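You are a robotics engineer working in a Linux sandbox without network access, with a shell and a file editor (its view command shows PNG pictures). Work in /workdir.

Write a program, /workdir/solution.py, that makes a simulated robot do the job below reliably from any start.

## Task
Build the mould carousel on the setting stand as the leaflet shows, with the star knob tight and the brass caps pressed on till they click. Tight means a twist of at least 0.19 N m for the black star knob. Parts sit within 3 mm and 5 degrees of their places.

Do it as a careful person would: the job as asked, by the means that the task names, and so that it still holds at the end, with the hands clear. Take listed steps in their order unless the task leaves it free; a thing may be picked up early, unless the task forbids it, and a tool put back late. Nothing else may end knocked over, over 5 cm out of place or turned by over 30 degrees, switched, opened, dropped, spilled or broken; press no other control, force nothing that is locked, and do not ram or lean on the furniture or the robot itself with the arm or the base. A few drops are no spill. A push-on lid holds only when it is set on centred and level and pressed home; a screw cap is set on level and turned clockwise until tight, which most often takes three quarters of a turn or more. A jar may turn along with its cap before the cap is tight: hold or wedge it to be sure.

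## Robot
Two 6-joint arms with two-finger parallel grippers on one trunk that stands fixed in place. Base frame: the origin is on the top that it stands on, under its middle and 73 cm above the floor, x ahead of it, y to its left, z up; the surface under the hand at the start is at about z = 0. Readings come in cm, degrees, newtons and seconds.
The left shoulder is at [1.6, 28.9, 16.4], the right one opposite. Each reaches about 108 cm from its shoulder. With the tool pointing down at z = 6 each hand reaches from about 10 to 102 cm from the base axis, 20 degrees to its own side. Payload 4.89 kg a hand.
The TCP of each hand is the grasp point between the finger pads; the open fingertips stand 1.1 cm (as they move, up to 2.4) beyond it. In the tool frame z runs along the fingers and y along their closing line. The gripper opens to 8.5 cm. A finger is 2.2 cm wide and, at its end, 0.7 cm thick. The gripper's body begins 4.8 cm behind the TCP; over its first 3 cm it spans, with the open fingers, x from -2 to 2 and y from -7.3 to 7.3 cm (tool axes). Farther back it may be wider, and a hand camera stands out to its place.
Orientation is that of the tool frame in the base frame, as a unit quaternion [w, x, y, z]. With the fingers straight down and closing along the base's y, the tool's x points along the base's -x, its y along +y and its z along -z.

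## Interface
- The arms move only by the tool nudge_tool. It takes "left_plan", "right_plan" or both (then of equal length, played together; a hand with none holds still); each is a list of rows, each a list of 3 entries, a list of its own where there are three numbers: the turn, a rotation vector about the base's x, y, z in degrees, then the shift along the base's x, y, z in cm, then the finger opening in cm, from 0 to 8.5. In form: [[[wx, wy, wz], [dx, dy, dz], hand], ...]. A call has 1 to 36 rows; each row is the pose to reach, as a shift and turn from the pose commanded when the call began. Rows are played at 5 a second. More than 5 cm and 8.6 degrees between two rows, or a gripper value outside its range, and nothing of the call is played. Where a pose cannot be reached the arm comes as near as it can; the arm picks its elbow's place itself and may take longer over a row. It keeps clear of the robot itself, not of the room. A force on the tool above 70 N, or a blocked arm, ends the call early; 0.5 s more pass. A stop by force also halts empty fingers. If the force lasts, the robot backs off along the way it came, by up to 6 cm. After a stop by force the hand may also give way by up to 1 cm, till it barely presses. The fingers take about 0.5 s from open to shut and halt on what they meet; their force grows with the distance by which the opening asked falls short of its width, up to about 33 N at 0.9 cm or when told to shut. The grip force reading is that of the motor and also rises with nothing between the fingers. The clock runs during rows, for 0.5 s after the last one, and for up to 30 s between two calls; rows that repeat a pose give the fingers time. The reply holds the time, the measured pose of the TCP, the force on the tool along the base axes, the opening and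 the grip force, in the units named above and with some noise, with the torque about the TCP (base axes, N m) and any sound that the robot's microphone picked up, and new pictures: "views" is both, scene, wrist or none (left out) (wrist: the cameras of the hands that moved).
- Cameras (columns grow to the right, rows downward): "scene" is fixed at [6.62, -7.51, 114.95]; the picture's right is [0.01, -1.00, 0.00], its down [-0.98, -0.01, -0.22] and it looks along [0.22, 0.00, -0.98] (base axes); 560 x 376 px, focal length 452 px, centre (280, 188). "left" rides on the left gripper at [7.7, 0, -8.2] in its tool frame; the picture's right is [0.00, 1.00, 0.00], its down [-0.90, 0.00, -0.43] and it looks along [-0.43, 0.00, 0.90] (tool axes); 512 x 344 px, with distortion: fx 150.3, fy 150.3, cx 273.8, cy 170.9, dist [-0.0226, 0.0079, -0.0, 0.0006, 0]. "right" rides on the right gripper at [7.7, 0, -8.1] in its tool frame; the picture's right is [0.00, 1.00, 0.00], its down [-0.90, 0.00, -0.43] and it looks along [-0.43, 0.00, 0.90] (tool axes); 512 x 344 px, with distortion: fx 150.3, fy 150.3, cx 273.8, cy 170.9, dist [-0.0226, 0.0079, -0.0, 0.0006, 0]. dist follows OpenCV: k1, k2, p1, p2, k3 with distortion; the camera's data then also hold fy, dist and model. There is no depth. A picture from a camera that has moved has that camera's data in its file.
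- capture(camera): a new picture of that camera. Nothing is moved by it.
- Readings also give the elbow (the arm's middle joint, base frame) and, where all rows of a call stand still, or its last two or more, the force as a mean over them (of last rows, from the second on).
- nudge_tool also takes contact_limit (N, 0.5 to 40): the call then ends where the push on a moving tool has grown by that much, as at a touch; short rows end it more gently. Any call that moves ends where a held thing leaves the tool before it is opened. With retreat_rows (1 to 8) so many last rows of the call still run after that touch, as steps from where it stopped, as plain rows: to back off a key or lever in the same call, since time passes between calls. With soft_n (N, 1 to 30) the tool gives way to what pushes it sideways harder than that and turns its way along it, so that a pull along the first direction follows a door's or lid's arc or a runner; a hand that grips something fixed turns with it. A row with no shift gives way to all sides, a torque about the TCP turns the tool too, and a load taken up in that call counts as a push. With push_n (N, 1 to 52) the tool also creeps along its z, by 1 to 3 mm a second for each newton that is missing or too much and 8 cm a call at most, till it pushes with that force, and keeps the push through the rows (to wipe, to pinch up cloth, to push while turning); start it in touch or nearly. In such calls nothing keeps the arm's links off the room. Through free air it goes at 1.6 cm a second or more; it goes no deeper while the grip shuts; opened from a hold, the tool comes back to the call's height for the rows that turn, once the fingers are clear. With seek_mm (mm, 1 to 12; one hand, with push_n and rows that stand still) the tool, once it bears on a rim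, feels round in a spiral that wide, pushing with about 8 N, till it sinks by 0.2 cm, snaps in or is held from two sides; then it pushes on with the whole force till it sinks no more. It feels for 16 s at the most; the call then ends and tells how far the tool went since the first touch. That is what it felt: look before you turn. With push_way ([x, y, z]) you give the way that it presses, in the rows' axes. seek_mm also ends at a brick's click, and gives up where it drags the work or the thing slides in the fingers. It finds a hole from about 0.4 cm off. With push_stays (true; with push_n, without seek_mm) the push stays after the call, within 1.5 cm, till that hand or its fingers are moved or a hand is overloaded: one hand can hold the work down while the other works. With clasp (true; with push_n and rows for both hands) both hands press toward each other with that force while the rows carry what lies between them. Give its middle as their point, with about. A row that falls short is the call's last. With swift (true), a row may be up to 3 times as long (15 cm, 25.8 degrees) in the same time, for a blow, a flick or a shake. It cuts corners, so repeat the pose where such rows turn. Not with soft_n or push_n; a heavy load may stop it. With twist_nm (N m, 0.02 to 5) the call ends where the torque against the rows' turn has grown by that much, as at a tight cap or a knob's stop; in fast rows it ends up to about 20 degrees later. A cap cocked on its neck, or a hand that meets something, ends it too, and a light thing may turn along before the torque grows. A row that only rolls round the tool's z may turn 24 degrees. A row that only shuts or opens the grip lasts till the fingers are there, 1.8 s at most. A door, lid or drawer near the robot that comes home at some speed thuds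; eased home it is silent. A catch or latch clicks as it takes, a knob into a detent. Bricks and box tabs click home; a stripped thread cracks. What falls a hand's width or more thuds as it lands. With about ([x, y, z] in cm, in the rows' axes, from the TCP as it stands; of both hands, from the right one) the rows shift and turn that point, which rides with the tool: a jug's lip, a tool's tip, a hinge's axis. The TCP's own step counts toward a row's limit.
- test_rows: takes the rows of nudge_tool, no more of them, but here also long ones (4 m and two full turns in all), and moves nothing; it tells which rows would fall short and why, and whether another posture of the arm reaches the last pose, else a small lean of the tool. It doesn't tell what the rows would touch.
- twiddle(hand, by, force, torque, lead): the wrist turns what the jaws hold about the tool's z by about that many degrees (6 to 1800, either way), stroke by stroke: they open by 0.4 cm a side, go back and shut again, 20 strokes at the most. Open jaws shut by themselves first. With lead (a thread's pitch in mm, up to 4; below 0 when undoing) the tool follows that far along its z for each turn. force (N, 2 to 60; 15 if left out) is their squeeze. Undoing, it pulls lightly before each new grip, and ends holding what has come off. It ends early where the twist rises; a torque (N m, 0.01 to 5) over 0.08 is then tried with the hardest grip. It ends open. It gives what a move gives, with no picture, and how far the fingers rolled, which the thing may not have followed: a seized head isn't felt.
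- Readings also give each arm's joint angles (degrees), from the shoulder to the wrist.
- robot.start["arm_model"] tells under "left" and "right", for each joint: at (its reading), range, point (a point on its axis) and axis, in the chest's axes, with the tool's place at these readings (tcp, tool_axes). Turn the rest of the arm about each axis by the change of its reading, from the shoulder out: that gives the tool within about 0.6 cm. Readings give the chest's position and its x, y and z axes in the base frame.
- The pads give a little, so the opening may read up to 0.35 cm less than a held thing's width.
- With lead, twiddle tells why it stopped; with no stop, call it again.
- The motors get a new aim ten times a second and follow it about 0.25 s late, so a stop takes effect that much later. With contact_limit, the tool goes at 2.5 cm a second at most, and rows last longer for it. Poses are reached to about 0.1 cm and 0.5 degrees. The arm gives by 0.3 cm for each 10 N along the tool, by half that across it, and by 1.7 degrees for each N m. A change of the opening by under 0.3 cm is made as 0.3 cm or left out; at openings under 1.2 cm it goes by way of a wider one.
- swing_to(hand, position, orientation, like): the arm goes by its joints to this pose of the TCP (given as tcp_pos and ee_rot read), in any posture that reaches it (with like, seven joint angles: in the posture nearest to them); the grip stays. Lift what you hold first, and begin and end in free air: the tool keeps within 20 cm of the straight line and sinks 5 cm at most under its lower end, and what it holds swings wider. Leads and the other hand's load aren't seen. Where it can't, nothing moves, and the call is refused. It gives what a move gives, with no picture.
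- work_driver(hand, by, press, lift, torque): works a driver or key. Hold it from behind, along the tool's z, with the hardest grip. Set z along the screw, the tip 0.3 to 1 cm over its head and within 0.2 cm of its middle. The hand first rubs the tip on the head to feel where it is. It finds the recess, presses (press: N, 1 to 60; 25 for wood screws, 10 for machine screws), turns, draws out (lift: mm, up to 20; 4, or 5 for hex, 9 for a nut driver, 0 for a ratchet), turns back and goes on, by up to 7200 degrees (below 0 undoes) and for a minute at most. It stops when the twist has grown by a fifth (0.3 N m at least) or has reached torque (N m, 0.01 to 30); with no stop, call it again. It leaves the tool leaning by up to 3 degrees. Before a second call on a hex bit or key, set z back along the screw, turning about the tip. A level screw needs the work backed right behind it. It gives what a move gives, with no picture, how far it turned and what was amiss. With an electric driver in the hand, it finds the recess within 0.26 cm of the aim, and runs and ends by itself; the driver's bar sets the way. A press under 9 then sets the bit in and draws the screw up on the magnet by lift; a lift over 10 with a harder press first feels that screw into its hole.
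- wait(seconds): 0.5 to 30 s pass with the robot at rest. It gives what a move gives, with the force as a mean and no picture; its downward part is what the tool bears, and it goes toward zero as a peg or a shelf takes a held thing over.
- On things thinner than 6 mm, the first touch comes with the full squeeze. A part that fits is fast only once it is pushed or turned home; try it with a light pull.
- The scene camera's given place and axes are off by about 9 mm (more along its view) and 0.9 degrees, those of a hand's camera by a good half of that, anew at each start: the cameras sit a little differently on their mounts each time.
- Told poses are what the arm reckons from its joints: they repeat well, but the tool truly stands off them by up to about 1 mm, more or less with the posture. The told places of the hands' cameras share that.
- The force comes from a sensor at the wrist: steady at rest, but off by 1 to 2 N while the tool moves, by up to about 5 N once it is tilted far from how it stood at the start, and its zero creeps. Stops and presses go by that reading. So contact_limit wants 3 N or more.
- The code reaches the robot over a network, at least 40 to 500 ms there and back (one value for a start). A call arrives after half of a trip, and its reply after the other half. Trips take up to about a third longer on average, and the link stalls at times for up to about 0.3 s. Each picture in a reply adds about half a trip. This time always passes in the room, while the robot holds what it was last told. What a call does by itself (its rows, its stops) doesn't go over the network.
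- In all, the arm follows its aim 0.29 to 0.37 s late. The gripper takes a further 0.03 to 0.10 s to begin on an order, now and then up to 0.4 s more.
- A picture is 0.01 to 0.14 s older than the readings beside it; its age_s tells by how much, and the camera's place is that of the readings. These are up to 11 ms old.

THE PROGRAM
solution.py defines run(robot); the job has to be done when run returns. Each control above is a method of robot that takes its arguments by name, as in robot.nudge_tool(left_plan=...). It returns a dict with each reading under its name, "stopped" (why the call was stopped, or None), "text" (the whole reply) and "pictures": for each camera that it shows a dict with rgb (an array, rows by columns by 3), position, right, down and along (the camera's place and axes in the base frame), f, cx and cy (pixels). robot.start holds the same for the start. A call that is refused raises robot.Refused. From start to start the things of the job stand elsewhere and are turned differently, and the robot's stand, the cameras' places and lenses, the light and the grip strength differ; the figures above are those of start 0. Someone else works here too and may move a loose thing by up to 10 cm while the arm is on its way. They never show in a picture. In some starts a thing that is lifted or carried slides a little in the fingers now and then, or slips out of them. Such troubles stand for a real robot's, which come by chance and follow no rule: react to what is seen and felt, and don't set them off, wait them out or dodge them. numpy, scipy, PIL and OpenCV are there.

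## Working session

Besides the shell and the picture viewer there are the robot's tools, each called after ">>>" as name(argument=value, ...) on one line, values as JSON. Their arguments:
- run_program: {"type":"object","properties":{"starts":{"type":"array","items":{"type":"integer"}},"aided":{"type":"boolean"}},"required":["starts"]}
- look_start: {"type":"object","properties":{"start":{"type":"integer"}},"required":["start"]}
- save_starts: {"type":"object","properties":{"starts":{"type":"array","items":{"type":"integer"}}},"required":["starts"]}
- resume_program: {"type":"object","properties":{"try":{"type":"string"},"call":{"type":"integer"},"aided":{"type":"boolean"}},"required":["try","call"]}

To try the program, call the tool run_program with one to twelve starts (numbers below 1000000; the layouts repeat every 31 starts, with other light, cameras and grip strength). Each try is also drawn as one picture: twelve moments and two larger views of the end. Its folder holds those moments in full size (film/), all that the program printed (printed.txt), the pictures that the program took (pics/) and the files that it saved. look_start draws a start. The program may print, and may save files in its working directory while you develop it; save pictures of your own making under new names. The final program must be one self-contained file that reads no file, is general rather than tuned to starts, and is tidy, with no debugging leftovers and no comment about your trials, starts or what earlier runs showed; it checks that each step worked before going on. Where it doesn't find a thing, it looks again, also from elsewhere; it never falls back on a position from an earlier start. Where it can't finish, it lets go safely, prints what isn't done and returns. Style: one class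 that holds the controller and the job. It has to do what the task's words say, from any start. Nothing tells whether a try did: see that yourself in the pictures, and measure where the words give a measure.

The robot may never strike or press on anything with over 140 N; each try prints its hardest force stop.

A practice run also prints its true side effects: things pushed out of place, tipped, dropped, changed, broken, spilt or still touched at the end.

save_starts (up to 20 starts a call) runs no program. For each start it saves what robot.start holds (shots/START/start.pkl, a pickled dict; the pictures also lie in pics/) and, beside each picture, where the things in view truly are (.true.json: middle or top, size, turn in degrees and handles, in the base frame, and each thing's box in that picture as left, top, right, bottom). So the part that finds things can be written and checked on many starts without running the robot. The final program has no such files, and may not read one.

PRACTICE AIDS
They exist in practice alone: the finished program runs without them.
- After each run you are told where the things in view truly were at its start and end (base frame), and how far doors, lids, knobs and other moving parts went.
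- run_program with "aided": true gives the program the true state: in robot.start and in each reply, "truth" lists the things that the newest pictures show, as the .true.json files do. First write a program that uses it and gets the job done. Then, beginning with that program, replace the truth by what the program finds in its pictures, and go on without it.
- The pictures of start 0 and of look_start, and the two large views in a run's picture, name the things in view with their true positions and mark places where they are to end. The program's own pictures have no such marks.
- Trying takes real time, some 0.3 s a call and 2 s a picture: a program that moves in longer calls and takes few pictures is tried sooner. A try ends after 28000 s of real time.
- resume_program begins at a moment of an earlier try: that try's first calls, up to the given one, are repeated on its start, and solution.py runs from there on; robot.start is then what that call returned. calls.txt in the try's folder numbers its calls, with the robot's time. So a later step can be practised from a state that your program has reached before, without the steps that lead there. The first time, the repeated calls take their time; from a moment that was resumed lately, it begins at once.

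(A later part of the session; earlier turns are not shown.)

```bash
cd /workdir && cat src/d_move.py src/e_pic.py
```

```text
    # ------------------------------------------------------------------ keeping clear

    def room_distance(self, points):
        """Distance of points to the walls and the leaflet."""
        distance = np.minimum(self.back_wall - points[..., 0], points[..., 1] - self.side_wall)
        if self.leaflet is None:
            return distance
        local = (points - self.leaflet.place) @ self.turn(self.leaflet.yaw * UP)
        slope = np.radians(LEAFLET_SLOPE)
        before = local[..., 2] * np.cos(slope) - local[..., 0] * np.sin(slope)
        above = local[..., 2] - LEAFLET_LENGTH * np.sin(slope)
        beside = np.abs(local[..., 1]) - LEAFLET_WIDTH / 2
        return np.minimum(distance, self.distance_outside(np.maximum(before, above), beside) + 0.3)

    @staticmethod
    def distance_outside(*beyond):
        """Distance to a body, from how far points lie beyond its bounds in ways that stand square to each other."""
        beyond = np.stack(beyond, -1)
        return np.linalg.norm(np.maximum(beyond, 0), axis=-1) + np.minimum(beyond.max(-1), 0)

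    def foot_distance(self, points):
        """Distance of points to the stand's square foot."""
        x, y, z = np.moveaxis((points - self.stand.place) @ self.frame(self.stand.yaw), -1, 0)
        half = PARTS["stand"].top
        return self.distance_outside(np.abs(x) - half, np.abs(y) - half, z - PARTS["stand"].height)

    def things_distance(self, points, ignore=()):
        """Distance of points to what stands on the table; before the survey, to all it might be."""
        if self.clutter is None:
            return points[..., 2] - UNSURVEYED_HEIGHT
        distance = np.minimum(self.clutter.query(points, distance_upper_bound=14)[0], 14)
        distance = np.minimum(distance - 0.7 - 0.1 * np.clip(points[..., 2], 0, 13), self.foot_distance(points))
        for post in self.posts(ignore):
            distance = np.minimum(distance, self.post_distance(points, *post))
        return distance

    def post_distance(self, points, x, y, radius, bottom, top):
        return self.distance_outside(np.hypot(points[..., 0] - x, points[..., 1] - y) - radius,
                                     np.maximum(points[..., 2] - top, bottom - points[..., 2]))

    def clearance(self, hand, joints, opening, ignore=(), load=None, other=PARKED, floor=-9.0):
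        """Room to spare, beyond the least margins, for rows of joint angles (-99: out of reach).

        The fingers and their load have to stay over floor, the bulkier links over the table.
        """
        joints = np.atleast_2d(joints)
        if len(joints) > 100:
            return np.concatenate([self.clearance(hand, some, opening, ignore, load, other, floor)
                                   for some in np.array_split(joints, len(joints) // 50)])
        result = np.full(len(joints), -99.0)
        reached = np.isfinite(joints).all(1)
        if not reached.any():
            return result
        tcp, axes, arm = self.arm_shape(hand, joints[reached])

        def placed(spheres, origin, frame):
            centres = origin[:, None] + np.einsum("nij,kj->nki", frame, spheres[:, :3])
            return np.dstack([centres, np.broadcast_to(spheres[:, 3], centres.shape[:2])])

        def apart(a, b):
            between = np.sqrt(sum((a[:, :, None, k] - b[:, None, :, k]) ** 2 for k in range(3)))
            return (between - a[:, :, None, 3] - b[:, None, :, 3]).min((1, 2))

        shape = self.hand_spheres(opening)
        gripper = placed(shape if load is None else np.vstack([shape, load]), tcp, axes)
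        other_tcp, other_axes, other_arm = self.arm_shape(self.other(hand), other)
        neighbour = np.hstack([other_arm, placed(self.hand_spheres(8.5), other_tcp, other_axes)])
        moving, outer, front = (np.hstack([arm[:, first:], gripper]) for first in (4, 18, 28))
        solid = gripper[:, :len(shape)]
        bulky = np.hstack([arm[:, 21:], solid[:, shape[:, 3] > 1]])
        guarded = np.hstack([arm[:, 38:], solid + HAND_GAPS[:, None] * RADIUS])
        result[reached] = np.min([
            (self.room_distance(moving[..., :3]) - moving[..., 3]).min(1) - WALL_MARGIN,
            (self.things_distance(outer[..., :3], ignore) - outer[..., 3]).min(1) - THING_MARGIN,
            (bulky[..., 2] - bulky[..., 3]).min(1) - THING_MARGIN,
            (gripper[..., 2] - gripper[..., 3]).min(1) - floor,
            apart(moving, neighbour) - ROBOT_MARGIN + self.leeway,
            apart(front, MAST[None]) - ROBOT_MARGIN + self.leeway,
            apart(arm[:, 4:28], MAST[None]) - ELBOW_MARGIN,
            *(apart(guarded, links[:, :18] + LINK_GAPS[:, None] * RADIUS) + self.leeway for links in (arm, other_arm)),
            3 * (np.hypot(*(tcp - TOOL_LENGTH * axes[:, :, 2] - SHOULDER * MIRROR[hand]).T[:2]) - WRIST_OFFSET - 0.4),
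            apart(gripper, arm[:, :18]) - FOREARM_MARGIN,
            apart(solid, arm[:, 21:32]) - FOREARM_MARGIN], 0)
        return result

    def waypoints(self, hand, start, goal):
        """Joint angles that a way may lead through: over its ends, round the stand and some in between."""
        tcp, axes, _ = self.arm_shape(hand, [start, goal])
        nodes = []
        for k in (0, 1):
            spread = self.random.normal(0, 1, (40, 3)) * self.random.uniform(2, 14, (40, 1))
            spread[:, 2] = np.abs(spread[:, 2])
            spread = np.vstack([np.outer([2, 5, 9, 14, 20, 30], UP), spread])
            nodes.append(self.joints_for(hand, tcp[k] + spread, axes[k]))
        if self.held is not None:
            round_stand = self.stand.place + CLEAR_RADIUS * self.heading(np.arange(0, 360, 30.0)) + tcp[1, 2] * UP
            nodes.append(self.joints_for(hand, round_stand, axes[1]))
        between = start + self.random.uniform(0, 1, (30, 1)) * (goal - start)
        between[:, :3] += self.random.normal(0, 0.35, (30, 3))
        between[:, 3] = between[:, 1] + between[:, 2]
        inside = ((between > JOINT_RANGE[:, 0]) & (between < JOINT_RANGE[:, 1])).all(1)
        return np.vstack([start, goal, *nodes, between[inside]])

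    def route(self, hand, goal):
        """Joint waypoints of a free way to the goal, by a lazily checked roadmap; loads go round the carousel."""
        start, load = self.joints(hand), self.load_spheres(hand)

        def room(joints):
            return self.clearance(hand, joints, self.opening[hand], load=load,
                                  other=self.joints(self.other(hand)), floor=1.0)

        nodes = self.waypoints(hand, start, goal)
        spare = np.minimum(room(nodes), TRAVEL_MARGIN)
        keep = (spare > min(spare[:2].min(), TRAVEL_MARGIN - 0.01)) | (np.arange(len(nodes)) < 2)
        nodes, spare = nodes[keep], spare[keep]
        places = self.arm_shape(hand, nodes)[0]
        lengths = np.linalg.norm(places[:, None] - places, axis=2)
        strides = lengths + 3 + np.linalg.norm((nodes[:, None] - nodes) * JOINT_LEVERS, axis=2)
        cost = strides.copy()
        if load is not None and self.plate():
            ways = np.linspace(places[:, None, :2], places[:, :2], 20) - self.stand.place[:2]
            cost += 6 * lengths * (np.linalg.norm(ways, axis=-1) < PARTS["plate"].foot + 2).mean(0)
        checked = set()
        for _ in range(400):
            before = shortest_path(cost, indices=0, return_predecessors=True)[1]
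            if before[1] < 0:
                break
            way = [1]
            while way[-1]:
                way.append(before[way[-1]])
            for a, b in zip(way, way[1:]):
                if (a, b) in checked:
                    continue
                share = np.linspace(0, 1, int(strides[a, b] / 2) + 4)
                gone = lengths[a, b] * share
                need = np.minimum(np.minimum(spare[a] + 0.2 * gone, spare[b] + 0.2 * gone[::-1]),
                                  TRAVEL_MARGIN if min(a, b) > 1 else max(spare[a], spare[b]))
                if (room(nodes[a] + share[:, None] * (nodes[b] - nodes[a])) < need - 0.25).any():
                    cost[a, b] = cost[b, a] = np.inf
                    break
                checked.add((a, b))
            else:
                return nodes[way[::-1]]
        return self.cramped_route(hand, nodes[:2], room)

    def cramped_route(self, hand, ends, room):
        """Joint waypoints of a way through a cramped place, by two random trees that grow toward each other."""
        spare = room(ends)

        def free_steps(a, b):
            steps = np.linspace(a, b, int(np.linalg.norm((b - a) * JOINT_LEVERS) / 0.6) + 2)[1:]
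            away = np.linalg.norm((steps[:, None] - ends) * JOINT_LEVERS, axis=2)
            need = np.minimum((spare + 0.05 * away).min(1), 0.6) - 0.25
            for first in range(0, len(steps), 12):
                tight = np.flatnonzero(room(steps[first:first + 12]) < need[first:first + 12])
                if len(tight):
                    return steps[:first + tight[0]], False
            return steps, True

        def grow(tree, target):
            way = min(tree, key=lambda one: np.linalg.norm((one[-1] - target) * JOINT_LEVERS))
            steps, arrived = free_steps(way[-1], target)
            if len(steps):
                tree.append(way + [steps[-1 if arrived else len(steps) // 2]])
            return arrived

        trees = [[[end]] for end in ends]
        for turn in range(3000):
            tree, other = trees[turn % 2], trees[1 - turn % 2]
            stray = self.random.normal(0, self.random.uniform(0.1, 0.8), 6) * (self.random.uniform(0, 1, 6) < 0.6)
            grow(tree, np.clip(tree[self.random.integers(len(tree))][-1] + stray, *JOINT_RANGE.T))
            if grow(other, tree[-1][-1]):
                way, short = trees[0][-1] + trees[1][-1][::-1], [ends[0]]
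                while len(way) > 1:
                    way = way[next((k for k in range(len(way) - 1, 1, -1) if free_steps(way[0], way[k])[1]), 1):]
                    short.append(way[0])
                return np.array(short)
        raise Setback(f"no free way for the {hand} arm")

    # ------------------------------------------------------------------ moving

    @staticmethod
    def other(hand):
        return HANDS[1 - HANDS.index(hand)]

    def pose(self, hand):
        w, x, y, z = self.readings[hand + "_ee_rot"]
        return np.array(self.readings[hand + "_tcp_pos"]), Rotation.from_quat([x, y, z, w]).as_matrix()

    def joints(self, hand):
        return np.radians(np.delete(self.readings[hand + "_joint angles"], 2))

    def play(self, hand, rows, **options):
        """Plays rows of (turn, shift) with the hand's present opening."""
        plan = [[[float(v) for v in turn], [float(v) for v in shift], float(self.opening[hand])]
                for turn, shift in rows]
        try:
            self.readings = self.robot.nudge_tool(**{hand + "_plan": plan}, views="none", **options)
        except self.robot.Refused as refusal:
            raise Setback(f"a move was refused: {refusal}") from refusal
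        self.clicked |= self.readings.get("heard") == "snap"
        return self.readings

    def slide(self, hand, shift, turn=(0, 0, 0), step=4.0, rest=1, **options):
        """Moves straight by this shift and turn, in rows no longer than step."""
        count = int(np.ceil(max(np.linalg.norm(shift) / step, np.linalg.norm(turn) / 8, 1)))
        count = min(count, 36 - rest)
        shares = np.minimum(np.arange(1, count + rest + 1) / count, 1)
        return self.play(hand, [(np.multiply(turn, s), np.multiply(shift, s)) for s in shares], **options)

    def lower(self, hand, depth):
        """Goes down by this depth, slowest at both ends; tells whether something was met."""
        shares = (1 - np.cos(np.linspace(0, np.pi, int(np.clip(10 + 2.5 * depth, 6, 35))))) / 2
        rows = [((0, 0, 0), -depth * share * UP) for share in [*shares[1:], 1]]
        return bool(self.play(hand, rows, contact_limit=5)["stopped"])

    def go(self, hand, tcp, axes, within=0.25, step=4.0):
        """Moves straight to a pose near by and corrects until it is reached."""
        for _ in range(4):
            now, now_axes = self.pose(hand)
            shift, turn = tcp - now, self.turn_between(now_axes, axes)
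            if np.linalg.norm(shift) < within and np.linalg.norm(turn) < 0.2 + 3 * within:
                return
            if self.slide(hand, shift, turn, step)["stopped"]:
                raise Setback(self.readings["stopped"])
        if np.linalg.norm(tcp - self.pose(hand)[0]) > 0.3:
            raise Setback(f"the {hand} hand fell short of its pose")

    def follow(self, hand, waypoints):
        """Drives along joint waypoints, more gently with a load, in as few calls as the row limits allow."""
        poses, step = [], 4.4 if self.held is None else 2.6
        for a, b in zip(waypoints, waypoints[1:]):
            tcp, axes, _ = self.arm_shape(hand, np.linspace(a, b, 30))
            stride = np.linalg.norm(np.diff(tcp, axis=0), axis=1).max() / step
            swing = max(np.linalg.norm(self.turn_between(*pair)) for pair in zip(axes, axes[1:])) / 7.8
            count = int(29 * max(stride, swing)) + 1
            shares = np.minimum(np.arange(1, count + 2) / count, 1)
            poses += zip(*self.arm_shape(hand, a + shares[:, None] * (b - a))[:2])
        while poses:
            now, now_axes = self.pose(hand)
            rows = []
            while poses and len(rows) < 36 and (not rows or np.linalg.norm(rows[-1][0]) < 150):
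                tcp, axes = poses.pop(0)
                rows.append((self.turn_between(now_axes, axes), tcp - now))
            if self.play(hand, rows)["stopped"]:
                raise Setback(self.readings["stopped"])
            now, now_axes = self.pose(hand)
            if np.linalg.norm(tcp - now) > 0.55 or np.linalg.norm(self.turn_between(now_axes, axes)) > 2:
                raise Setback(f"the {hand} arm fell short on its way")

    def parked(self, hand):
        return np.abs(self.joints(hand) - PARKED)[:5].max() < 0.05

    def park(self, hand):
        if not self.parked(hand):
            self.follow(hand, self.route(hand, np.append(PARKED[:5], self.joints(hand)[5] / 2)))

    def travel(self, hand, tcp, axes):
        """Goes to a pose by a free way, with the other arm parked."""
        goal = self.joints_for(hand, tcp, axes)[0]
        if not np.isfinite(goal).all():
            raise Setback(f"a pose is out of the {hand} arm's reach")
        self.park(self.other(hand))
        self.follow(hand, self.route(hand, goal))

    def push(self, hand, force, **options):
        """Creeps along the fingers till the tool pushes with this force."""
        return self.play(hand, [((0, 0, 0), (0, 0, 0))] * (3 if options else 12), push_n=force, **options)

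    def set_fingers(self, hand, opening):
        self.opening[hand] = float(np.clip(opening, 0, 8.5))
        self.slide(hand, (0, 0, 0))

    def go_and_look(self, hand, target, yaw, height):
        """A picture from over a spot, as near to the wanted view as the camera can get, or None."""
        yaws = yaw + np.arange(-180, 180, 20.0)
        offsets = np.vstack([np.zeros(3)] + [r * self.heading(np.arange(0, 360, 45.0)) for r in (5, 10, 17, 26)])
        yaws, offsets = np.repeat(yaws, len(offsets)), np.tile(offsets, (len(yaws), 1))
        order = np.argsort(np.linalg.norm(offsets, axis=1) + 0.15 * np.abs(yaws - yaw))
        places = np.append(target[:2], height) + offsets
        for some in np.array_split(order, 12):
            joints = self.joints_for(hand, places[some], self.tool(yaws[some]))
            free = some[self.clearance(hand, joints, self.opening[hand]) > 1]
            if len(free):
                with suppress(Setback):
                    self.travel(hand, places[free[0]], self.tool(yaws[free[0]]))
                    return self.take_picture(hand)
                break
        return None

    # ------------------------------------------------------------------ pictures

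    def take_picture(self, hand):
        return self.prepare(hand, self.robot.capture(camera=hand)["pictures"][hand])

    def prepare(self, camera, data):
        """Wraps a picture with its lens data and its colours measured against the table's."""
        left, _, right = np.linalg.svd(np.stack([data["right"], data["down"], data["along"]], 1))
        picture = SimpleNamespace(
            camera=camera, rgb=data["rgb"], told_place=np.array(data["position"], float),
            told_axes=left @ right, focal=np.array([data["f"], data.get("fy", data["f"])]),
            centre=np.array([data["cx"], data["cy"]]) - 0.5, dist=np.array(data.get("dist", np.zeros(5)), float))
        level = np.log(cv2.GaussianBlur(picture.rgb.astype(np.float32), (0, 0), 1.0) + 4)
        green, blue = level[..., 1] - (level[..., 0] + level[..., 2]) / 2, level[..., 2] - level[..., 0]
        lit = level[..., 1] > np.log(28)
        if camera not in self.table_tint:
            counts, greens, blues = np.histogram2d(green[lit], blue[lit], (60, 70), ((-0.2, 0.4), (-0.5, 0.9)))
            counts = ndimage.gaussian_filter(counts, 1)
            peaks = np.argwhere((counts == ndimage.maximum_filter(counts, 5)) & (counts > 6e-4 * lit.sum()))
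            self.table_tint[camera] = greens[peaks[-1, 0]] + 0.005, blues[peaks[-1, 1]] + 0.01
        picture.green, picture.blue = green - self.table_tint[camera][0], blue - self.table_tint[camera][1]
        picture.table = ((np.abs(picture.green) < 0.055) & (np.abs(picture.blue) < 0.11)
                         & (level[..., 1] > np.log(18)))
        picture.tone = np.sqrt(cv2.GaussianBlur(picture.rgb.astype(np.float32), (0, 0), 0.5) + 1)
        picture.clear = self.past_fingers(picture, self.readings[camera + "_gripper_width"])
        return picture

    def past_fingers(self, picture, opening):
        """The pixels that the gripper does not cover."""
        clear = np.pad(np.ones(np.subtract(picture.rgb.shape[:2], 6), bool), 3)
        tip, half = self.fingertip(opening), opening / 2
        blocks = [(1.3, half - 0.2, half + 1.3, tip + 0.3, tip - 3.8),
                  (1.6, half + 0.3, half + 3.4, tip - 3.3, -6), (2.0, 0, 7.3, -4.0, -6)]
        lean = self.turn([0, -25.5, 0]) @ [[0, -1, 0], [1, 0, 0], [0, 0, 1]]
        in_tool_frame = SimpleNamespace(**{**vars(picture), "told_place": LENS, "told_axes": lean})
        for deep, inner, outer, front, back in blocks:
            for side in (-1, 1):
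                clear &= ~self.covered(in_tool_frame, np.array(
                    [[x, side * y, z] for x in (-deep, deep) for y in (inner, outer) for z in (front, back)]))
        return clear

    def covered(self, picture, corners):
        """The pixels that a convex body with these corners covers."""
        pixels = self.project(picture, corners)
        hull = cv2.convexHull(pixels[pixels[:, 0] > -999].astype(np.int32))
        return cv2.fillConvexPoly(np.zeros(picture.rgb.shape[:2], np.uint8), hull, 1) > 0

    def camera_pose(self, picture, mount=None):
        mount = self.mount[picture.camera] if mount is None else mount
        return picture.told_place + picture.told_axes @ mount[:3], picture.told_axes @ self.turn(mount[3:])

    def project(self, picture, points, mount=None):
        """Pixels (column, row) of points; far off the picture for points beside or behind the lens."""
        place, axes = self.camera_pose(picture, mount)
        local = (points - place) @ axes
        depth = np.maximum(local[..., 2], 0.3 * np.linalg.norm(local, axis=-1) + 1e-6)
        x, y = local[..., 0] / depth, local[..., 1] / depth
        k1, k2, p1, p2, k3 = picture.dist
        r2 = x * x + y * y
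        gain = 1 + r2 * (k1 + r2 * (k2 + r2 * k3))
        bent = np.stack([x * gain + 2 * p1 * x * y + p2 * (r2 + 2 * x * x),
                         y * gain + 2 * p2 * x * y + p1 * (r2 + 2 * y * y)], -1)
        return np.where((depth == local[..., 2])[..., None], bent * picture.focal + picture.centre, -999)

    def back_project(self, picture, pixels, height):
        """The points at this height that these pixels show."""
        place, axes = self.camera_pose(picture)
        flat = ((np.reshape(pixels, (-1, 1, 2)) - picture.centre) / picture.focal).astype(float)
        flat = cv2.undistortPoints(flat, np.eye(3), picture.dist)[:, 0]
        rays = np.column_stack([flat, np.ones(len(flat))]) @ axes.T
        return place + rays * (height - place[2]) / np.minimum(rays[:, 2:], -1e-3)

    @staticmethod
    def sample(image, pixels, outside=0.0):
        """The image's values at these pixels."""
        flat = np.reshape(pixels, (-1, 2)).astype(np.float32)
        padded = np.resize(flat, (len(flat) // 1024 + 1, 1024, 2))
        values = cv2.remap(np.asarray(image, np.float32), padded, None, cv2.INTER_LINEAR,
                           borderValue=(outside,) * 4)
        return values.reshape(-1, *image.shape[2:])[:len(flat)].reshape(pixels.shape[:-1] + image.shape[2:])

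    def find_walls(self, pictures):
        """The walls stand at the far and the right edge of the table."""
        xs, ys = np.arange(0, 110, 0.25), np.arange(-130, 20, 0.25)
        ground = np.stack(np.broadcast_arrays(xs[:, None], ys, 0), -1)
        seen = np.zeros(ground.shape[:2], bool)
        for picture in pictures:
            table = ndimage.binary_opening(picture.table, np.ones((5, 5)))
            place = self.camera_pose(picture)[0]
            near = np.linalg.norm(ground[..., :2] - place[:2], axis=-1) < 1.3 * place[2]
            seen |= near & (self.sample(table, self.project(picture, ground)) > 0.5)
        regions = ndimage.label(seen)[0]
        seen = regions == 1 + np.bincount(regions.ravel())[1:].argmax()
        self.back_wall = xs[np.flatnonzero(seen.sum(1) > 30)[-1]]
        self.side_wall = ys[np.flatnonzero(seen.sum(0) > 60)[0]]
```

```bash
cd /workdir && cat src/f_see.py
```

```text
    # ------------------------------------------------------------------ outlines

    @classmethod
    @cache
    def outline(cls, kind):
        """Points, tangents (anticlockwise from above) and roles of a thing's edges, in its own frame."""
        def loop(radius, z, role, count, centre=np.zeros(3), dip=0.0):
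            angles = np.arange(count) * 360 / count + np.array([[0], [0.01]])
            radii = radius - dip * (1 + np.cos(np.radians(6 * angles))) / 2
            here, onward = centre + z * UP + radii[..., None] * cls.heading(angles)
            return here, onward - here, np.full(count, role)

        def polygon(corners, role, count):
            shares = np.linspace(0.04, 0.96, count)[:, None]
            sides = list(zip(corners, np.roll(corners, -1, 0)))
            return (np.vstack([a + shares * (b - a) for a, b in sides]),
                    np.repeat([b - a for a, b in sides], count, 0), np.full(4 * count, role))

        part = PARTS.get(kind)
        if kind == "leaflet":
            slope = np.radians(LEAFLET_SLOPE)
            rise = LEAFLET_LENGTH * np.array([np.cos(slope), 0, np.sin(slope)])
            half = np.array([0, LEAFLET_WIDTH / 2, 0])
            loops = [polygon(np.array([half, -half, rise - half, rise + half]), MARK, 30)]
        elif kind == "stand":
            corners = part.foot * cls.heading(np.arange(45, 360, 90.0))
            loops = [polygon(corners + part.height * UP, TOP_EDGE, 14), polygon(corners, BOTTOM_EDGE, 7),
                     loop(DISC_RADIUS, DISC_TOP, MARK, 48)]
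        elif kind == "plate":
            loops = [loop(part.top, part.height, TOP_EDGE, 72), loop(part.foot, 0, BOTTOM_EDGE, 24),
                     loop(0.95, HUB_HEIGHT, MARK, 16)]
            loops += [loop(0.33, part.height, MARK, 16, INDEX_CIRCLE * cls.heading(a)) for a in FIFTHS + 36]
        elif kind == "knob":
            loops = [loop(part.top, KNOB_RIM, TOP_EDGE, 72, dip=KNOB_DIP),
                     loop(part.foot, KNOB_UNDERSIDE, BOTTOM_EDGE, 72, dip=KNOB_DIP),
                     loop(KNOB_HUB, 0, BOTTOM_EDGE, 36), loop(STUD_RADIUS, 0, UNDER_MARK, 12)]
        else:
            loops = [loop(part.top, CAP_RIM if kind == "cap" else part.height, TOP_EDGE, 48),
                     loop(part.foot - 0.06, 0.08, BOTTOM_EDGE, 32), loop(part.bore or CAP_SOCKET, 0, UNDER_MARK, 20)]
            if part.bore:
                loops.append(loop(part.bore, part.height, MARK, 24 if part.bore > 0.5 else 12))
        points, tangents, roles = (np.concatenate(column) for column in zip(*loops))
        return points, tangents / np.linalg.norm(tangents, axis=1, keepdims=True), roles

    def flanks(self, foot, radius, flare, heights, eye):
        """Points and tangents of the two lines that bound an upright cone or rod, as seen from eye."""
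        x, y, z = eye - foot
        cosine = (radius - flare * z) / max(np.hypot(x, y), 1e-6)
        sides = [-1, 1] if abs(cosine) < 1 else []
        angles = np.arctan2(y, x) + np.repeat(sides, len(heights)) * np.arccos(np.clip(cosine, -1, 1))
        outward = self.heading(np.degrees(angles))
        tangents = UP - flare * outward
        return foot + radius * outward + np.tile(heights, len(sides))[:, None] * tangents, tangents

    def visible_edges(self, kind, eye):
        """Points, tangents, roles and silhouette flags of the edges that face an eye, in the thing's own frame."""
        if kind == "carousel":
            pieces = [self.visible_edges("plate", eye)]
            for thing in self.fitted:
                if thing.pin is not None:
                    offset = (PIN_CIRCLE * self.heading(FIFTHS[thing.pin])
                              + (PARTS[thing.kind].seat - PARTS["plate"].seat) * UP)
                    points, *rest = self.visible_edges(thing.kind, eye - offset)
                    pieces.append((points + offset, *rest))
            return [np.concatenate(column) for column in zip(*pieces)]
        part = PARTS.get(kind)
        flare = (part.foot - part.top) / part.height if kind == "cup" else 0.0
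        points, tangents, roles = self.outline(kind)
        side = ((np.cross(tangents, UP) + flare * UP) * (eye - points)).sum(1) > 0
        face = (eye[2] > points[:, 2]) == np.isin(roles, (TOP_EDGE, MARK))
        rim = np.isin(roles, (TOP_EDGE, BOTTOM_EDGE))
        shown = face | (side & rim) | (kind == "leaflet")
        pieces = [(points[shown], tangents[shown], roles[shown], (rim & (face != side))[shown])]
        rods = []
        if kind == "plate":
            rods = [(foot, PIN_RADIUS, np.arange(0.8, 5, 0.6)) for foot in PIN_CIRCLE * self.heading(FIFTHS)]
        elif kind in ("sleeve", "cup", "cap"):
            rods = [(np.zeros(3), part.foot, np.arange(0.25, part.height - 0.2, 0.3))]
        elif kind == "knob":
            rods = [(np.zeros(3), KNOB_HUB, np.arange(0.15, KNOB_UNDERSIDE, 0.15)),
                    (np.zeros(3), part.foot - 0.05, np.arange(KNOB_UNDERSIDE + 0.15, KNOB_RIM, 0.2))]
        for foot, radius, heights in rods:
            points, tangents = self.flanks(foot, radius, flare, heights, eye)
            pieces.append((points, tangents, np.full(len(points), FLANK), np.full(len(points), kind != "plate")))
        points, *rest = (np.concatenate(column) for column in zip(*pieces))
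        shown = np.ones(len(points), bool)
        if kind == "knob" and eye[2] > KNOB_RIM:
            under = np.maximum(KNOB_UNDERSIDE - points[:, 2:], 0) / (eye[2] - points[:, 2:])
            shown = (under[:, 0] == 0) | (np.hypot(*(points + under * (eye - points)).T[:2]) > part.foot)
        return [column[shown] for column in (points, *rest)]

    def trace(self, picture, kind, place, axes):
        """The edges that a picture can show of a thing at this pose: own points, pixels, outward normals."""
        own, tangents, roles, silhouette = self.visible_edges(kind, (self.camera_pose(picture)[0] - place) @ axes)
        points = place + own @ axes.T
        pixels = self.project(picture, points)
        along = self.project(picture, points + 0.01 * tangents @ axes.T) - pixels
        normals = along[:, ::-1] * [-1, 1] / (np.linalg.norm(along, axis=1, keepdims=True) + 1e-9)
        normals *= np.sign((normals * (pixels - self.project(picture, points.mean(0)))).sum(1, keepdims=True))
        shown = self.sample(picture.clear, pixels) > 0.5
        return SimpleNamespace(own=own[shown], pixels=pixels[shown], normals=normals[shown],
                               silhouette=silhouette[shown], roles=roles[shown], share=shown.mean())

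    def edge_strength(self, picture, pixels, normals, reach=0.7):
        """How sharply the colour changes across these edge points, from 0 to 1."""
        inner, outer = (self.sample(picture.tone, pixels + side * reach * normals) for side in (-1, 1))
        step = np.linalg.norm(inner - outer, axis=-1)
        return step / (step + 2.0)

    def fit(self, pictures, kind, place, axes, moves):
        """The pose near the given one whose outline lies best on the pictures' edges.

        Each row of moves is a shift and a turn: the largest change that is tried in that way.
        """
        moves = np.array(moves, float)
        ticks = {1: 21, 2: 11, 3: 9, 4: 7}[len(moves)]
        grid = np.stack(np.meshgrid(*[np.linspace(-1, 1, ticks)] * len(moves)), -1).reshape(-1, len(moves))
        for _ in range(9):
            changes = grid @ moves
            places, frames = place + changes[:, :3], self.turn(changes[:, 3:]) @ axes
            score, widest = -1e-6 * np.abs(grid).sum(1), 0.0
            for picture in pictures:
                edges = self.trace(picture, kind, place, axes)
                if len(edges.own) < 8:
                    continue
                pixels = self.project(picture, places[:, None] + edges.own @ frames.transpose(0, 2, 1))
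                across = np.abs(((pixels - edges.pixels) * edges.normals).sum(-1))
                stride = np.median(across.max(0)) / (ticks - 1)
                score += self.edge_strength(picture, pixels, edges.normals, np.clip(stride, 0.7, 6)).sum(1)
                widest = max(widest, stride)
            place, axes = places[score.argmax()], frames[score.argmax()]
            if widest < 0.04:
                break
            moves *= 2.8 / (ticks - 1)
        return place, axes

    def fit_resting(self, pictures, kind, place, yaw, span, swing=0.0, tilt=0):
        """Place and yaw of a thing at this tilt, searched within span and swing."""
        axes = self.frame(yaw, tilt)
        lever = PARTS[kind].height / 2 * axes[:, 2] if tilt else np.zeros(3)
        moves = [[span, 0, 0, 0, 0, 0], [0, span, 0, 0, 0, 0]]
        if swing:
            moves.append([*np.cross(lever, np.radians(swing) * UP), 0, 0, swing])
        place, axes = self.fit(pictures, kind, place, axes, moves)
        return place, self.yaw_of(axes)

    @staticmethod
    def coloured(picture, kind):
        low_green, high_green, low_blue, high_blue = PARTS[kind].colour
        return ((picture.green > low_green) & (picture.green < high_green)
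                & (picture.blue > low_blue) & (picture.blue < high_blue))

    def face(self, thing):
        """Points on a thing's top face, or within its body when it has fallen."""
        part = PARTS[thing.kind]
        own = (part.height * (0.7 if thing.tilt else 1) * UP
               + (part.top + part.bore) / 2 * self.heading(np.arange(0, 360, 20.0)))
        return thing.place + own @ self.frame(thing.yaw, thing.tilt).T

    def looks_like(self, picture, thing, expected, lost=False):
        """Whether the picture shows this thing; an expected one may be hemmed in, and so may a lost one by the stand."""
        kind, part, place, axes = thing.kind, PARTS[thing.kind], thing.place, self.frame(thing.yaw, thing.tilt)
        by_stand = (expected or lost) and np.hypot(*(place - self.stand.place)[:2]) < PARTS["plate"].foot + 1.5
        edges = self.trace(picture, kind, place, axes)
        if edges.share < (0.6 if expected else 0.8):
            return False
        pixels, normals = edges.pixels[edges.silhouette], edges.normals[edges.silhouette]
        colour = self.coloured(picture, kind)
        band = max(2.8, 0.3 * picture.focal[0] / np.linalg.norm(place - self.camera_pose(picture)[0]))
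        face, around = self.project(picture, self.face(thing)), pixels + band * normals
        bright = picture.tone.mean(2)
        if expected:
            colour |= picture.rgb.max(2) > GLARE
        if kind == "knob" or (expected and thing.tilt):
            colour |= bright < (0.86 if expected else 0.75) * np.median(self.sample(bright, around))
        if not (self.sample(colour, face).mean() > (0.5 if expected else 0.7)
                and self.sample(colour, pixels - 1.5 * normals).mean() > (0.35 if expected else 0.5)
                and (by_stand or self.sample(picture.table, around).mean() > (0.25 if expected else 0.55))
                and self.sample(colour, around).mean() < (0.6 if expected else 0.3)
                and np.median(self.edge_strength(picture, pixels, normals)) > 0.17):
            return False
        shade = np.log(np.median(self.sample(bright, pixels - 1.5 * normals))
                       / np.median(self.sample(bright, pixels + 2 * band * normals)))
        if thing.tilt:
            return kind != "knob" or shade < -0.08
        middle = self.project(picture, place + part.height * UP + 0.1 * self.heading(FIFTHS))
        hole = np.log(np.median(self.sample(bright, face)) / self.sample(bright, middle).mean())
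        if kind == "knob":
            lobed = self.match(picture, kind, place, axes, TOP_EDGE) - self.match(
                picture, kind, place, self.frame(thing.yaw + 30), TOP_EDGE)
            return shade < -0.08 and (expected or hole < 0.08) and lobed > 0.075
        if part.bore:
            dark = hole > 0.04 or kind == "collar" or self.sample(colour, middle).mean() < 0.6
            return dark and self.match(picture, kind, place, axes, MARK) > 0.2
        return {"plate": shade > 0.05, "stand": shade < 0.05}.get(kind, True)

    def likeness(self, pictures, thing):
        """How well a thing's outline, the table just outside it and a cap's dark socket agree with the pictures."""
        total, axes = 0.0, self.frame(thing.yaw, thing.tilt)
        for picture in pictures:
            edges = self.trace(picture, thing.kind, thing.place, axes)
            if edges.silhouette.any():
                pixels, normals = edges.pixels[edges.silhouette], edges.normals[edges.silhouette]
                outside, inside = (self.sample(picture.table, pixels + side * normals).mean() for side in (2, -2))
                total += self.edge_strength(picture, edges.pixels, edges.normals).mean() + 0.3 * (outside - inside)
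            sight = thing.place - self.camera_pose(picture)[0]
            if thing.kind == "cap" and edges.share > 0.8 and sight @ axes[:, 2] > 0.12 * np.linalg.norm(sight):
                rings = thing.place + np.multiply.outer([0.2, 0.75], self.heading(np.arange(0, 360, 30.0))) @ axes.T
                socket, face = self.sample(picture.tone.mean(2), self.project(picture, rings))
                total += np.clip(np.log(np.median(face) / np.quantile(socket, 0.25)) - 0.03, -0.1, 0.2)
        return total

    def match(self, picture, kind, place, axes, role):
        """The mean strength of the picture's edges under these edges of a thing."""
        edges = self.trace(picture, kind, place, axes)
        strength = self.edge_strength(picture, edges.pixels, edges.normals)[edges.roles == role]
        return strength.mean() if len(strength) else 0.0

    def spot(self, picture, kinds, lost=()):
        """The things of these kinds that the picture shows; lost kinds may have fallen over or lie on the plate."""
        lens = self.camera_pose(picture)[0]
        reach = min(1.2 * lens[2] + 10, 50)
        found = []

        def worth_a_look(kind, spot):
            return (np.linalg.norm(spot[:2] - lens[:2]) < reach - 4 and not self.hidden(picture, spot, kind)
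                    and all(one.kind != kind or np.linalg.norm(self.middle(one) - spot) > 2 for one in found))

        for kind in kinds:
            for thing in self.loose:
                if thing.kind == kind and thing.votes > 1 and worth_a_look(kind, self.middle(thing)):
                    seen = self.settle([picture], kind, self.middle(thing), thing.tilt, [thing.yaw])
                    if self.looks_like(picture, seen, np.linalg.norm(seen.place - thing.place) < 0.6):
                        found.append(seen)
            spots = self.patches(picture, kind, 0.0, reach)
            if kind in lost:
                spots = self.by_the_stand(picture, kind, spots, reach)
            for spot in spots:
                if worth_a_look(kind, spot):
                    fits = [self.settle([picture], kind, spot, tilt)
                            for tilt in [0, *(FALLEN.get(kind, ()) if kind in lost else ())]]
                    fits = [seen for seen in fits if self.looks_like(picture, seen, False, kind in lost)]
                    found += sorted(fits, key=lambda seen: -self.likeness([picture], seen))[:1]
        for seen in found:
            seen.picture, seen.distance = picture, np.linalg.norm(seen.place - lens)
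        return found

    def patches(self, picture, kind, level, reach):
        """The spots at this level over which the picture shows a patch of this part's colour and size."""
        part, lens, cell = PARTS[kind], self.camera_pose(picture)[0], 0.25
        xs = np.arange(max(lens[0] - reach, -8), min(lens[0] + reach, self.back_wall + 3), cell)
        ys = np.arange(max(lens[1] - reach, self.side_wall - 3), lens[1] + reach, cell)
        ground = np.stack(np.broadcast_arrays(xs[:, None], ys, level), -1)
        colour = self.sample(self.coloured(picture, kind) & picture.clear,
                             self.project(picture, ground + 0.65 * part.height * UP))
        radius = part.top + 0.7 if kind == "stand" else (part.foot + part.top) / 2
        half = int((radius + 1.2) / cell)
        away = cell * np.hypot(*np.mgrid[-half:half + 1, -half:half + 1])
        body = (away < 0.9 * radius) & (away > max(part.bore if part.height < 2 else 0, radius - 2.5))
        around = (away > radius + 0.4) & (away < radius + 1.2)
        response = cv2.filter2D(colour, -1, body / body.sum() - around / around.sum(), borderType=cv2.BORDER_CONSTANT)
        return ground[(response == ndimage.maximum_filter(response, 15)) & (response > 0.4)]

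    def by_the_stand(self, picture, kind, spots, reach):
        """Adds the patches on the stand's foot, and on its disc or the fitted plate, to those on the table."""
        part = PARTS[kind]
        level, radius = (PARTS["ring"].seat, PARTS["plate"].foot) if self.plate() else (DISC_TOP, DISC_RADIUS)
        low, high = (self.patches(picture, kind, height, reach) for height in (PARTS["stand"].height, level))
        spots = np.vstack([spots[self.foot_distance(spots) > 0], low[self.foot_distance(low) <= 0],
                           high[np.hypot(*(high - self.stand.place).T[:2]) < radius]])
        gaps = [self.post_distance(spots + 0.6 * part.height * UP, *post) for post in self.posts(self.loose)]
        return spots[np.min(gaps, 0) > 0.3 * min(part.foot, part.height)]

    def settle(self, pictures, kind, spot, tilt=0, yaws=range(0, 360, 40)):
        """The thing of this kind and tilt that fits the pictures best, with its middle about over spot."""
        lying, fits = 0 < tilt < 180, []
        for yaw in yaws if lying else [0.0]:
            place = self.foot_for(kind, spot, yaw, tilt)
            span = 0.5 + 0.15 * PARTS[kind].height + 0.6 * (kind == "stand")
            swing = 22 if lying else {"knob": 30, "stand": 45}.get(kind, 0)
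            if kind == "plate":
                place = self.fit_resting(pictures, kind, place, yaw, 1.5)[0]
                yaw = self.yaw_of(self.fit(pictures, kind, place, np.eye(3), [[0, 0, 0, 0, 0, 36]])[1])
                span, swing = 0.2, 3
            place, yaw = self.fit_resting(pictures, kind, place, yaw, span, swing, tilt)
            fits.append(SimpleNamespace(kind=kind, place=place, yaw=yaw, tilt=tilt))
        return max(fits, key=lambda seen: self.likeness(pictures, seen)) if lying else fits[0]

    def hidden(self, picture, place, kind):
        """Whether the leaflet or the carousel is between the camera and this place."""
        lens = self.camera_pose(picture)[0]
        sight = np.linspace(place + PARTS[kind].height * UP, lens, 100)
        if self.leaflet is not None and (self.room_distance(sight) < 0).any():
            return True
        if self.stand is None:
            return False
        return any((self.post_distance(sight, *post) < 0).any() for post in self.posts(self.loose) if post[2] > 1)
```

```bash
cd /workdir && cat src/g_world.py
```

```text
    # ------------------------------------------------------------------ what stands where

    @staticmethod
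    def group(sightings, within):
        """Sorts sightings into lists that each show one thing, the nearest sighting first."""
        groups = []
        for sighting in sorted(sightings, key=lambda one: one.distance):
            for group in groups:
                if group[0].kind == sighting.kind and np.linalg.norm(group[0].place - sighting.place) < within:
                    group.append(sighting)
                    break
            else:
                groups.append([sighting])
        return groups

    def calibrate(self, hand, sightings):
        """Finds how a camera sits on its mount, from the same parts seen in many of its pictures."""
        sightings = [one for one in sightings if one.picture.camera == hand]
        for within in (2.6, 1.2, 0.6):
            for one in sightings:
                one.pixel = self.project(one.picture, one.place + PARTS[one.kind].height * UP)
            groups = [group for group in self.group(sightings, within)
                      if len(group) > 1 and PARTS[group[0].kind].bore]
            heights = [PARTS[group[0].kind].height for group in groups]

            def misfit(values):
                tops = np.column_stack([values[6:].reshape(-1, 2), heights])
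                return np.concatenate([0.3 * values[:6]] + [
                    self.project(one.picture, top, values[:6]) - one.pixel
                    for group, top in zip(groups, tops) for one in group])

            first = np.concatenate([self.mount[hand]] + [group[0].place[:2] for group in groups])
            self.mount[hand] = least_squares(misfit, first, loss="cauchy", f_scale=within / 3, max_nfev=20).x[:6]
            for one in sightings:
                place = self.back_project(one.picture, one.pixel, PARTS[one.kind].height)[0] * [1, 1, 0]
                one.place = self.fit_resting([one.picture], one.kind, place, one.yaw, 0.25)[0]

    def find_leaflet(self, pictures):
        """Place and yaw of the leaflet that leans behind the stand, or None."""
        slope = np.radians(LEAFLET_SLOPE)
        rise = np.array([np.cos(slope), 0, np.sin(slope)])
        half = LEAFLET_WIDTH / 2
        rim = np.array([[0, y, 0] for y in np.linspace(-half + 1, half - 1, 12)]
                       + [length * rise + [0, y, 0] for y in (-half, half) for length in np.arange(2, 24, 4)])
        inward = np.array([rise] * 12 + [[0, 1, 0]] * 6 + [[0, -1, 0]] * 6)
        x, y, yaw = (v.ravel() for v in np.meshgrid(
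            np.arange(6, 30, 1.0), np.arange(-16, 17, 1.0), np.arange(-15, 16, 3.0)))
        places, frames = self.stand.place + np.column_stack([x, y, 0 * x]), self.turn(yaw[:, None] * UP)
        score = 0.0
        for picture in pictures:
            paper = ~picture.table & picture.clear & (picture.tone.mean(2) > np.median(picture.tone))
            inner, outer = (self.project(picture, places[:, None] + (rim + side * inward) @ frames.transpose(0, 2, 1))
                            for side in (1.0, -1.0))
            score += (self.sample(paper, inner) * self.sample(picture.table, outer)).sum(1)
        if score.max() < 20:
            return None
        place, yaw = self.fit_resting(pictures, "leaflet", places[score.argmax()], yaw[score.argmax()], 1.0, 3.0)
        return SimpleNamespace(place=place, yaw=yaw)

    def carve(self, picture):
        """Strikes out the space through which the picture shows the bare table."""
        points = self.unseen_origin + np.argwhere(self.unseen)
        rays = points - self.camera_pose(picture)[0]
        lengths = np.linalg.norm(rays, axis=1)
        bare = ndimage.binary_closing(picture.table, np.ones((2, 2))) & picture.clear
        gap = self.sample(ndimage.distance_transform_edt(bare), self.project(picture, points))
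        self.unseen[self.unseen] = (gap < 1 + 0.55 * picture.focal[0] / lengths) | (rays[:, 2] > -0.35 * lengths)

    def map_clutter(self):
        """Whatever may stand on the table and is neither a part nor the stand, the leaflet or the robot."""
        ground = self.unseen_origin + np.insert(np.indices(self.unseen.shape[:2]), 2, 0, 0).transpose(1, 2, 0)
        known = [(*SHOULDER[:2] * MIRROR[hand][:2], 15) for hand in HANDS] + [(0, 0, 11)]
        known += [(*self.middle(thing)[:2], self.extent(thing)[0] + 1.8) for thing in self.loose + [self.stand]]
        self.unseen[self.room_distance(ground) < 2.5] = False
        for x, y, radius in known:
            self.unseen[np.hypot(ground[..., 0] - x, ground[..., 1] - y) < radius] = False
        self.unseen = np.logical_and.accumulate(self.unseen, axis=2)
        self.clutter = cKDTree(np.vstack([self.unseen_origin + np.argwhere(self.unseen), -99 * UP]))

    def posts(self, ignore=()):
        """Upright cylinders (x, y, radius, bottom, top) that cover the parts and the stand above its foot."""
        x, y, _ = self.stand.place
        posts = [(x, y, DISC_RADIUS, 0, DISC_TOP), (x, y, SPINDLE_RADIUS, 0, SPINDLE_TOP), (x, y, STUD_RADIUS, 0, STUD_TOP),
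                 (*(self.stand.place + INDEX_CIRCLE * self.heading(self.stand.index))[:2], 0.25, 0, INDEX_TOP)]
        for thing in self.loose + self.fitted:
            if any(thing is other for other in ignore):
                continue
            x, y, bottom = self.middle(thing)
            radius, height = self.extent(thing)
            if thing.kind == "cup" and not thing.tilt:
                posts.append((x, y, (radius + PARTS["cup"].top) / 2, bottom, bottom + height))
                height /= 2
            posts.append((x, y, radius, bottom, bottom + height))
            if thing.kind == "plate":
                posts.append((x, y, HUB_RADIUS, bottom, bottom + HUB_HEIGHT))
                posts += [(*pin[:2], PIN_RADIUS, bottom, bottom + PIN_HEIGHT)
                          for pin in thing.place + PIN_CIRCLE * self.heading(thing.yaw + FIFTHS)]
        return posts

    def by_plate(self, thing):
        """Whether a loose part is on or under the fitted plate."""
        away = np.hypot(*(self.middle(thing) - self.stand.place)[:2])
        return self.plate() is not None and away < PARTS["plate"].foot + self.extent(thing)[0]

    def overhung(self, thing):
        return self.by_plate(thing) and self.middle(thing)[2] < PARTS["plate"].seat

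    def notice(self, picture, lost=()):
        """Brings the list of loose parts up to date with a picture; gives the parts that it shows."""
        shown = []
        kinds = [kind for kind in COUNTS if sum(thing.kind == kind for thing in self.fitted) < COUNTS[kind]]
        for seen in self.spot(picture, kinds, lost):
            near = [thing for thing in self.loose if thing.kind == seen.kind
                    and np.linalg.norm(self.middle(thing) - self.middle(seen)) < 1.6 * PARTS[thing.kind].foot]
            thing = near[0] if near else SimpleNamespace(kind=seen.kind, votes=0, tilt=None)
            if not near:
                self.loose.append(thing)
            if thing.tilt != seen.tilt:
                thing.tilt, thing.distance, thing.doubtful = seen.tilt, np.inf, True
            if (seen.distance < max(thing.distance, 22)
                    or np.linalg.norm(thing.place - seen.place) > 0.025 * seen.distance):
                thing.place, thing.yaw, thing.distance = seen.place, seen.yaw, seen.distance
            thing.votes = max(thing.votes, 0) + (2 if seen.distance < 27 else 1)
            shown.append(thing)
        self.loose = [thing for thing in self.loose
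                      if any(thing is other for other in shown) or not self.gone(picture, thing)]
        self.map_clutter()
        return shown

    def gone(self, picture, thing):
        """Whether the picture shows bare table where this part was."""
        return self.sample(picture.table & picture.clear, self.project(picture, self.face(thing))).mean() > 0.6

    def find_index_pin(self, pictures):
        """The direction from the spindle to the red pin, which stands square to the stand's foot."""
        angles = self.stand.yaw + np.arange(0, 360, 45.0)
        points = (self.stand.place + INDEX_CIRCLE * self.heading(angles)[:, None]
                  + np.linspace(DISC_TOP + 0.4, INDEX_TOP - 0.2, 5)[:, None] * UP)
        redness = sum(self.sample(-(picture.green + picture.blue / 2) * picture.clear,
                                  self.project(picture, points)).mean(1) for picture in pictures)
        return angles[redness.argmax()]

    def gather(self, sightings):
        """Takes the stand and the loose parts from the sightings of many pictures."""
        things = [SimpleNamespace(kind=group[0].kind, place=np.median([one.place for one in group[:5]], 0),
                                  yaw=group[0].yaw, tilt=0, distance=group[0].distance, votes=len(group),
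                                  doubtful=len(group) < 3)
                  for group in self.group(sightings, 1.5)]
        things.sort(key=lambda thing: -thing.votes)
        self.loose = []
        for thing in things:
            if thing.kind == "stand":
                self.stand = self.stand or SimpleNamespace(**vars(thing), index=0.0)
            elif self.missing(thing.kind) > 0:
                if all(np.linalg.norm(thing.place - other.place) > 2.2 for other in self.loose):
                    self.loose.append(thing)

    def missing(self, kind):
        return COUNTS[kind] - sum(thing.kind == kind and thing.votes > 0 for thing in self.loose + self.fitted)

    def survey(self):
        """Looks over the whole table from above, then at the stand from close by with each hand."""
        pictures = [self.prepare(hand, self.robot.start["pictures"][hand]) for hand in HANDS]
        self.find_walls(pictures)
        sightings = []
        for shift, turn in ((0, 0), (6, 120), (-6, 240)):
            for hand, x, from_wall, yaw in SURVEY_VIEWS:
                y = self.side_wall + from_wall if from_wall else SHOULDER[1] + 14
                picture = self.go_and_look(hand, [x + shift, y + shift], yaw + turn, UNSURVEYED_HEIGHT + 5)
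                if picture:
                    pictures.append(picture)
                    sightings += self.spot(picture, PARTS)
            for hand in HANDS:
                self.calibrate(hand, sightings)
            self.gather(sightings)
            if self.stand:
                break
        else:
            raise Setback("the setting stand was not found")
        self.find_walls(pictures)
        self.leaflet = self.find_leaflet(pictures[2:])
        self.unseen_origin = np.array([-2, self.side_wall + 1, 0.6])
        self.unseen = np.ones((int(self.back_wall + 2), int(90 - self.side_wall), int(UNSURVEYED_HEIGHT)), bool)
        for picture in pictures:
            self.carve(picture)
        self.map_clutter()
        close = {}
        for hand in HANDS:
            close[hand] = self.circle(hand, self.stand.place, STUD_TOP + 6)
            sightings += [one for picture in close[hand] for one in self.spot(picture, COUNTS)]
            self.calibrate(hand, sightings)
        self.gather(sightings)
        for hand in HANDS:
            self.spindle[hand], self.stand.yaw = self.fit_resting(
                close[hand], "stand", self.stand.place, self.stand.yaw, 0.6, 3.0)
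        self.stand.place = np.mean(list(self.spindle.values()), 0)
        self.stand.index = self.find_index_pin(close["left"] + close["right"])

    def circle(self, hand, spot, height):
        """Pictures of a spot from three sides, so that the camera's errors cancel."""
        pictures = [self.go_and_look(hand, spot, yaw, height) for yaw in (-120, 0, 120)]
        return [picture for picture in pictures if picture]

    def looker(self, spot):
        """The hand that is best placed to look at a spot."""
        return min(HANDS, key=lambda hand: 12 * self.parked(hand)
                   + abs(np.linalg.norm(spot[:2] - (SHOULDER * MIRROR[hand])[:2]) - 55))

    def examine(self, thing):
        """Finds from three sides whether a part is there, and whether it stands, lies or is upside down."""
        kind, spot = thing.kind, self.middle(thing)
        pictures = self.circle(self.looker(spot), spot, spot[2] + PARTS[kind].hold + self.rise(kind) + 5)
        pictures = [picture for picture in pictures if not self.hidden(picture, spot, kind)]
        for _ in range(2):
            fits = [self.settle(pictures, kind, spot, tilt) for tilt in [0, *FALLEN.get(kind, ())]]
            best = max(fits, key=lambda seen: self.likeness(pictures, seen))
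            if np.linalg.norm(self.middle(best) - spot) < 0.6:
                break
            spot = self.middle(best)
        agreeing = sum(self.looks_like(picture, best, True) for picture in pictures)
        vars(thing).update(vars(best), distance=20.0, doubtful=False, votes=4 * (2 * agreeing >= max(len(pictures), 1)))
        self.note("examined", kind, thing.place, thing.yaw, thing.tilt, agreeing, len(pictures), np.array([self.likeness(pictures, seen) for seen in fits]))

    def settle_doubts(self):
        """Examines the doubtful parts, as long as some of their kind are not accounted for."""
        for thing in sorted(self.loose, key=lambda one: -one.votes):
            if thing.doubtful and COUNTS[thing.kind] > sum(
                    one.kind == thing.kind and one.votes > 0 and not one.doubtful for one in self.loose + self.fitted):
                if self.overhung(thing):
                    thing.doubtful = False
                else:
                    self.examine(thing)
        sure = [thing for thing in self.loose if thing.votes > 0 and not thing.doubtful]
        self.loose = sure + [thing for thing in self.loose if not self.by_plate(thing) and all(
            np.linalg.norm(self.middle(thing) - self.middle(one)) > self.extent(one)[0] + 1 for one in sure)]

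    def search(self, kind, near):
        """Looks for a part of this kind round a place, under the plate and all over the table, till one more is known."""
        missing = self.missing(kind)
        xs, ys = np.arange(8, self.back_wall, 24), np.arange(self.side_wall + 12, self.stand.place[1] + 55, 24)
        spots = np.stack(np.meshgrid(xs, ys), -1).reshape(-1, 2)
        views = [(spot, self.random.uniform(0, 360), 21) for spot in spots]
        views += [(self.stand.place[:2] + 19 * self.heading(angle)[:2], angle + self.random.choice([-115, 115]), 10)
                  for angle in np.arange(0, 360, 60) + self.random.uniform(0, 60)]
        views.sort(key=lambda view: np.linalg.norm(view[0] - near[:2]))
        first = self.random.uniform(0, 120)
        for spot, yaw, height in [(near[:2], first + turn, 21) for turn in (0, 120, 240)] + views:
            picture = self.go_and_look(self.looker(spot), spot, yaw, height)
            if picture:
                self.carve(picture)
                self.notice(picture, [kind])
            missing = max(missing, self.missing(kind))
            if self.missing(kind) < missing:
                return
```

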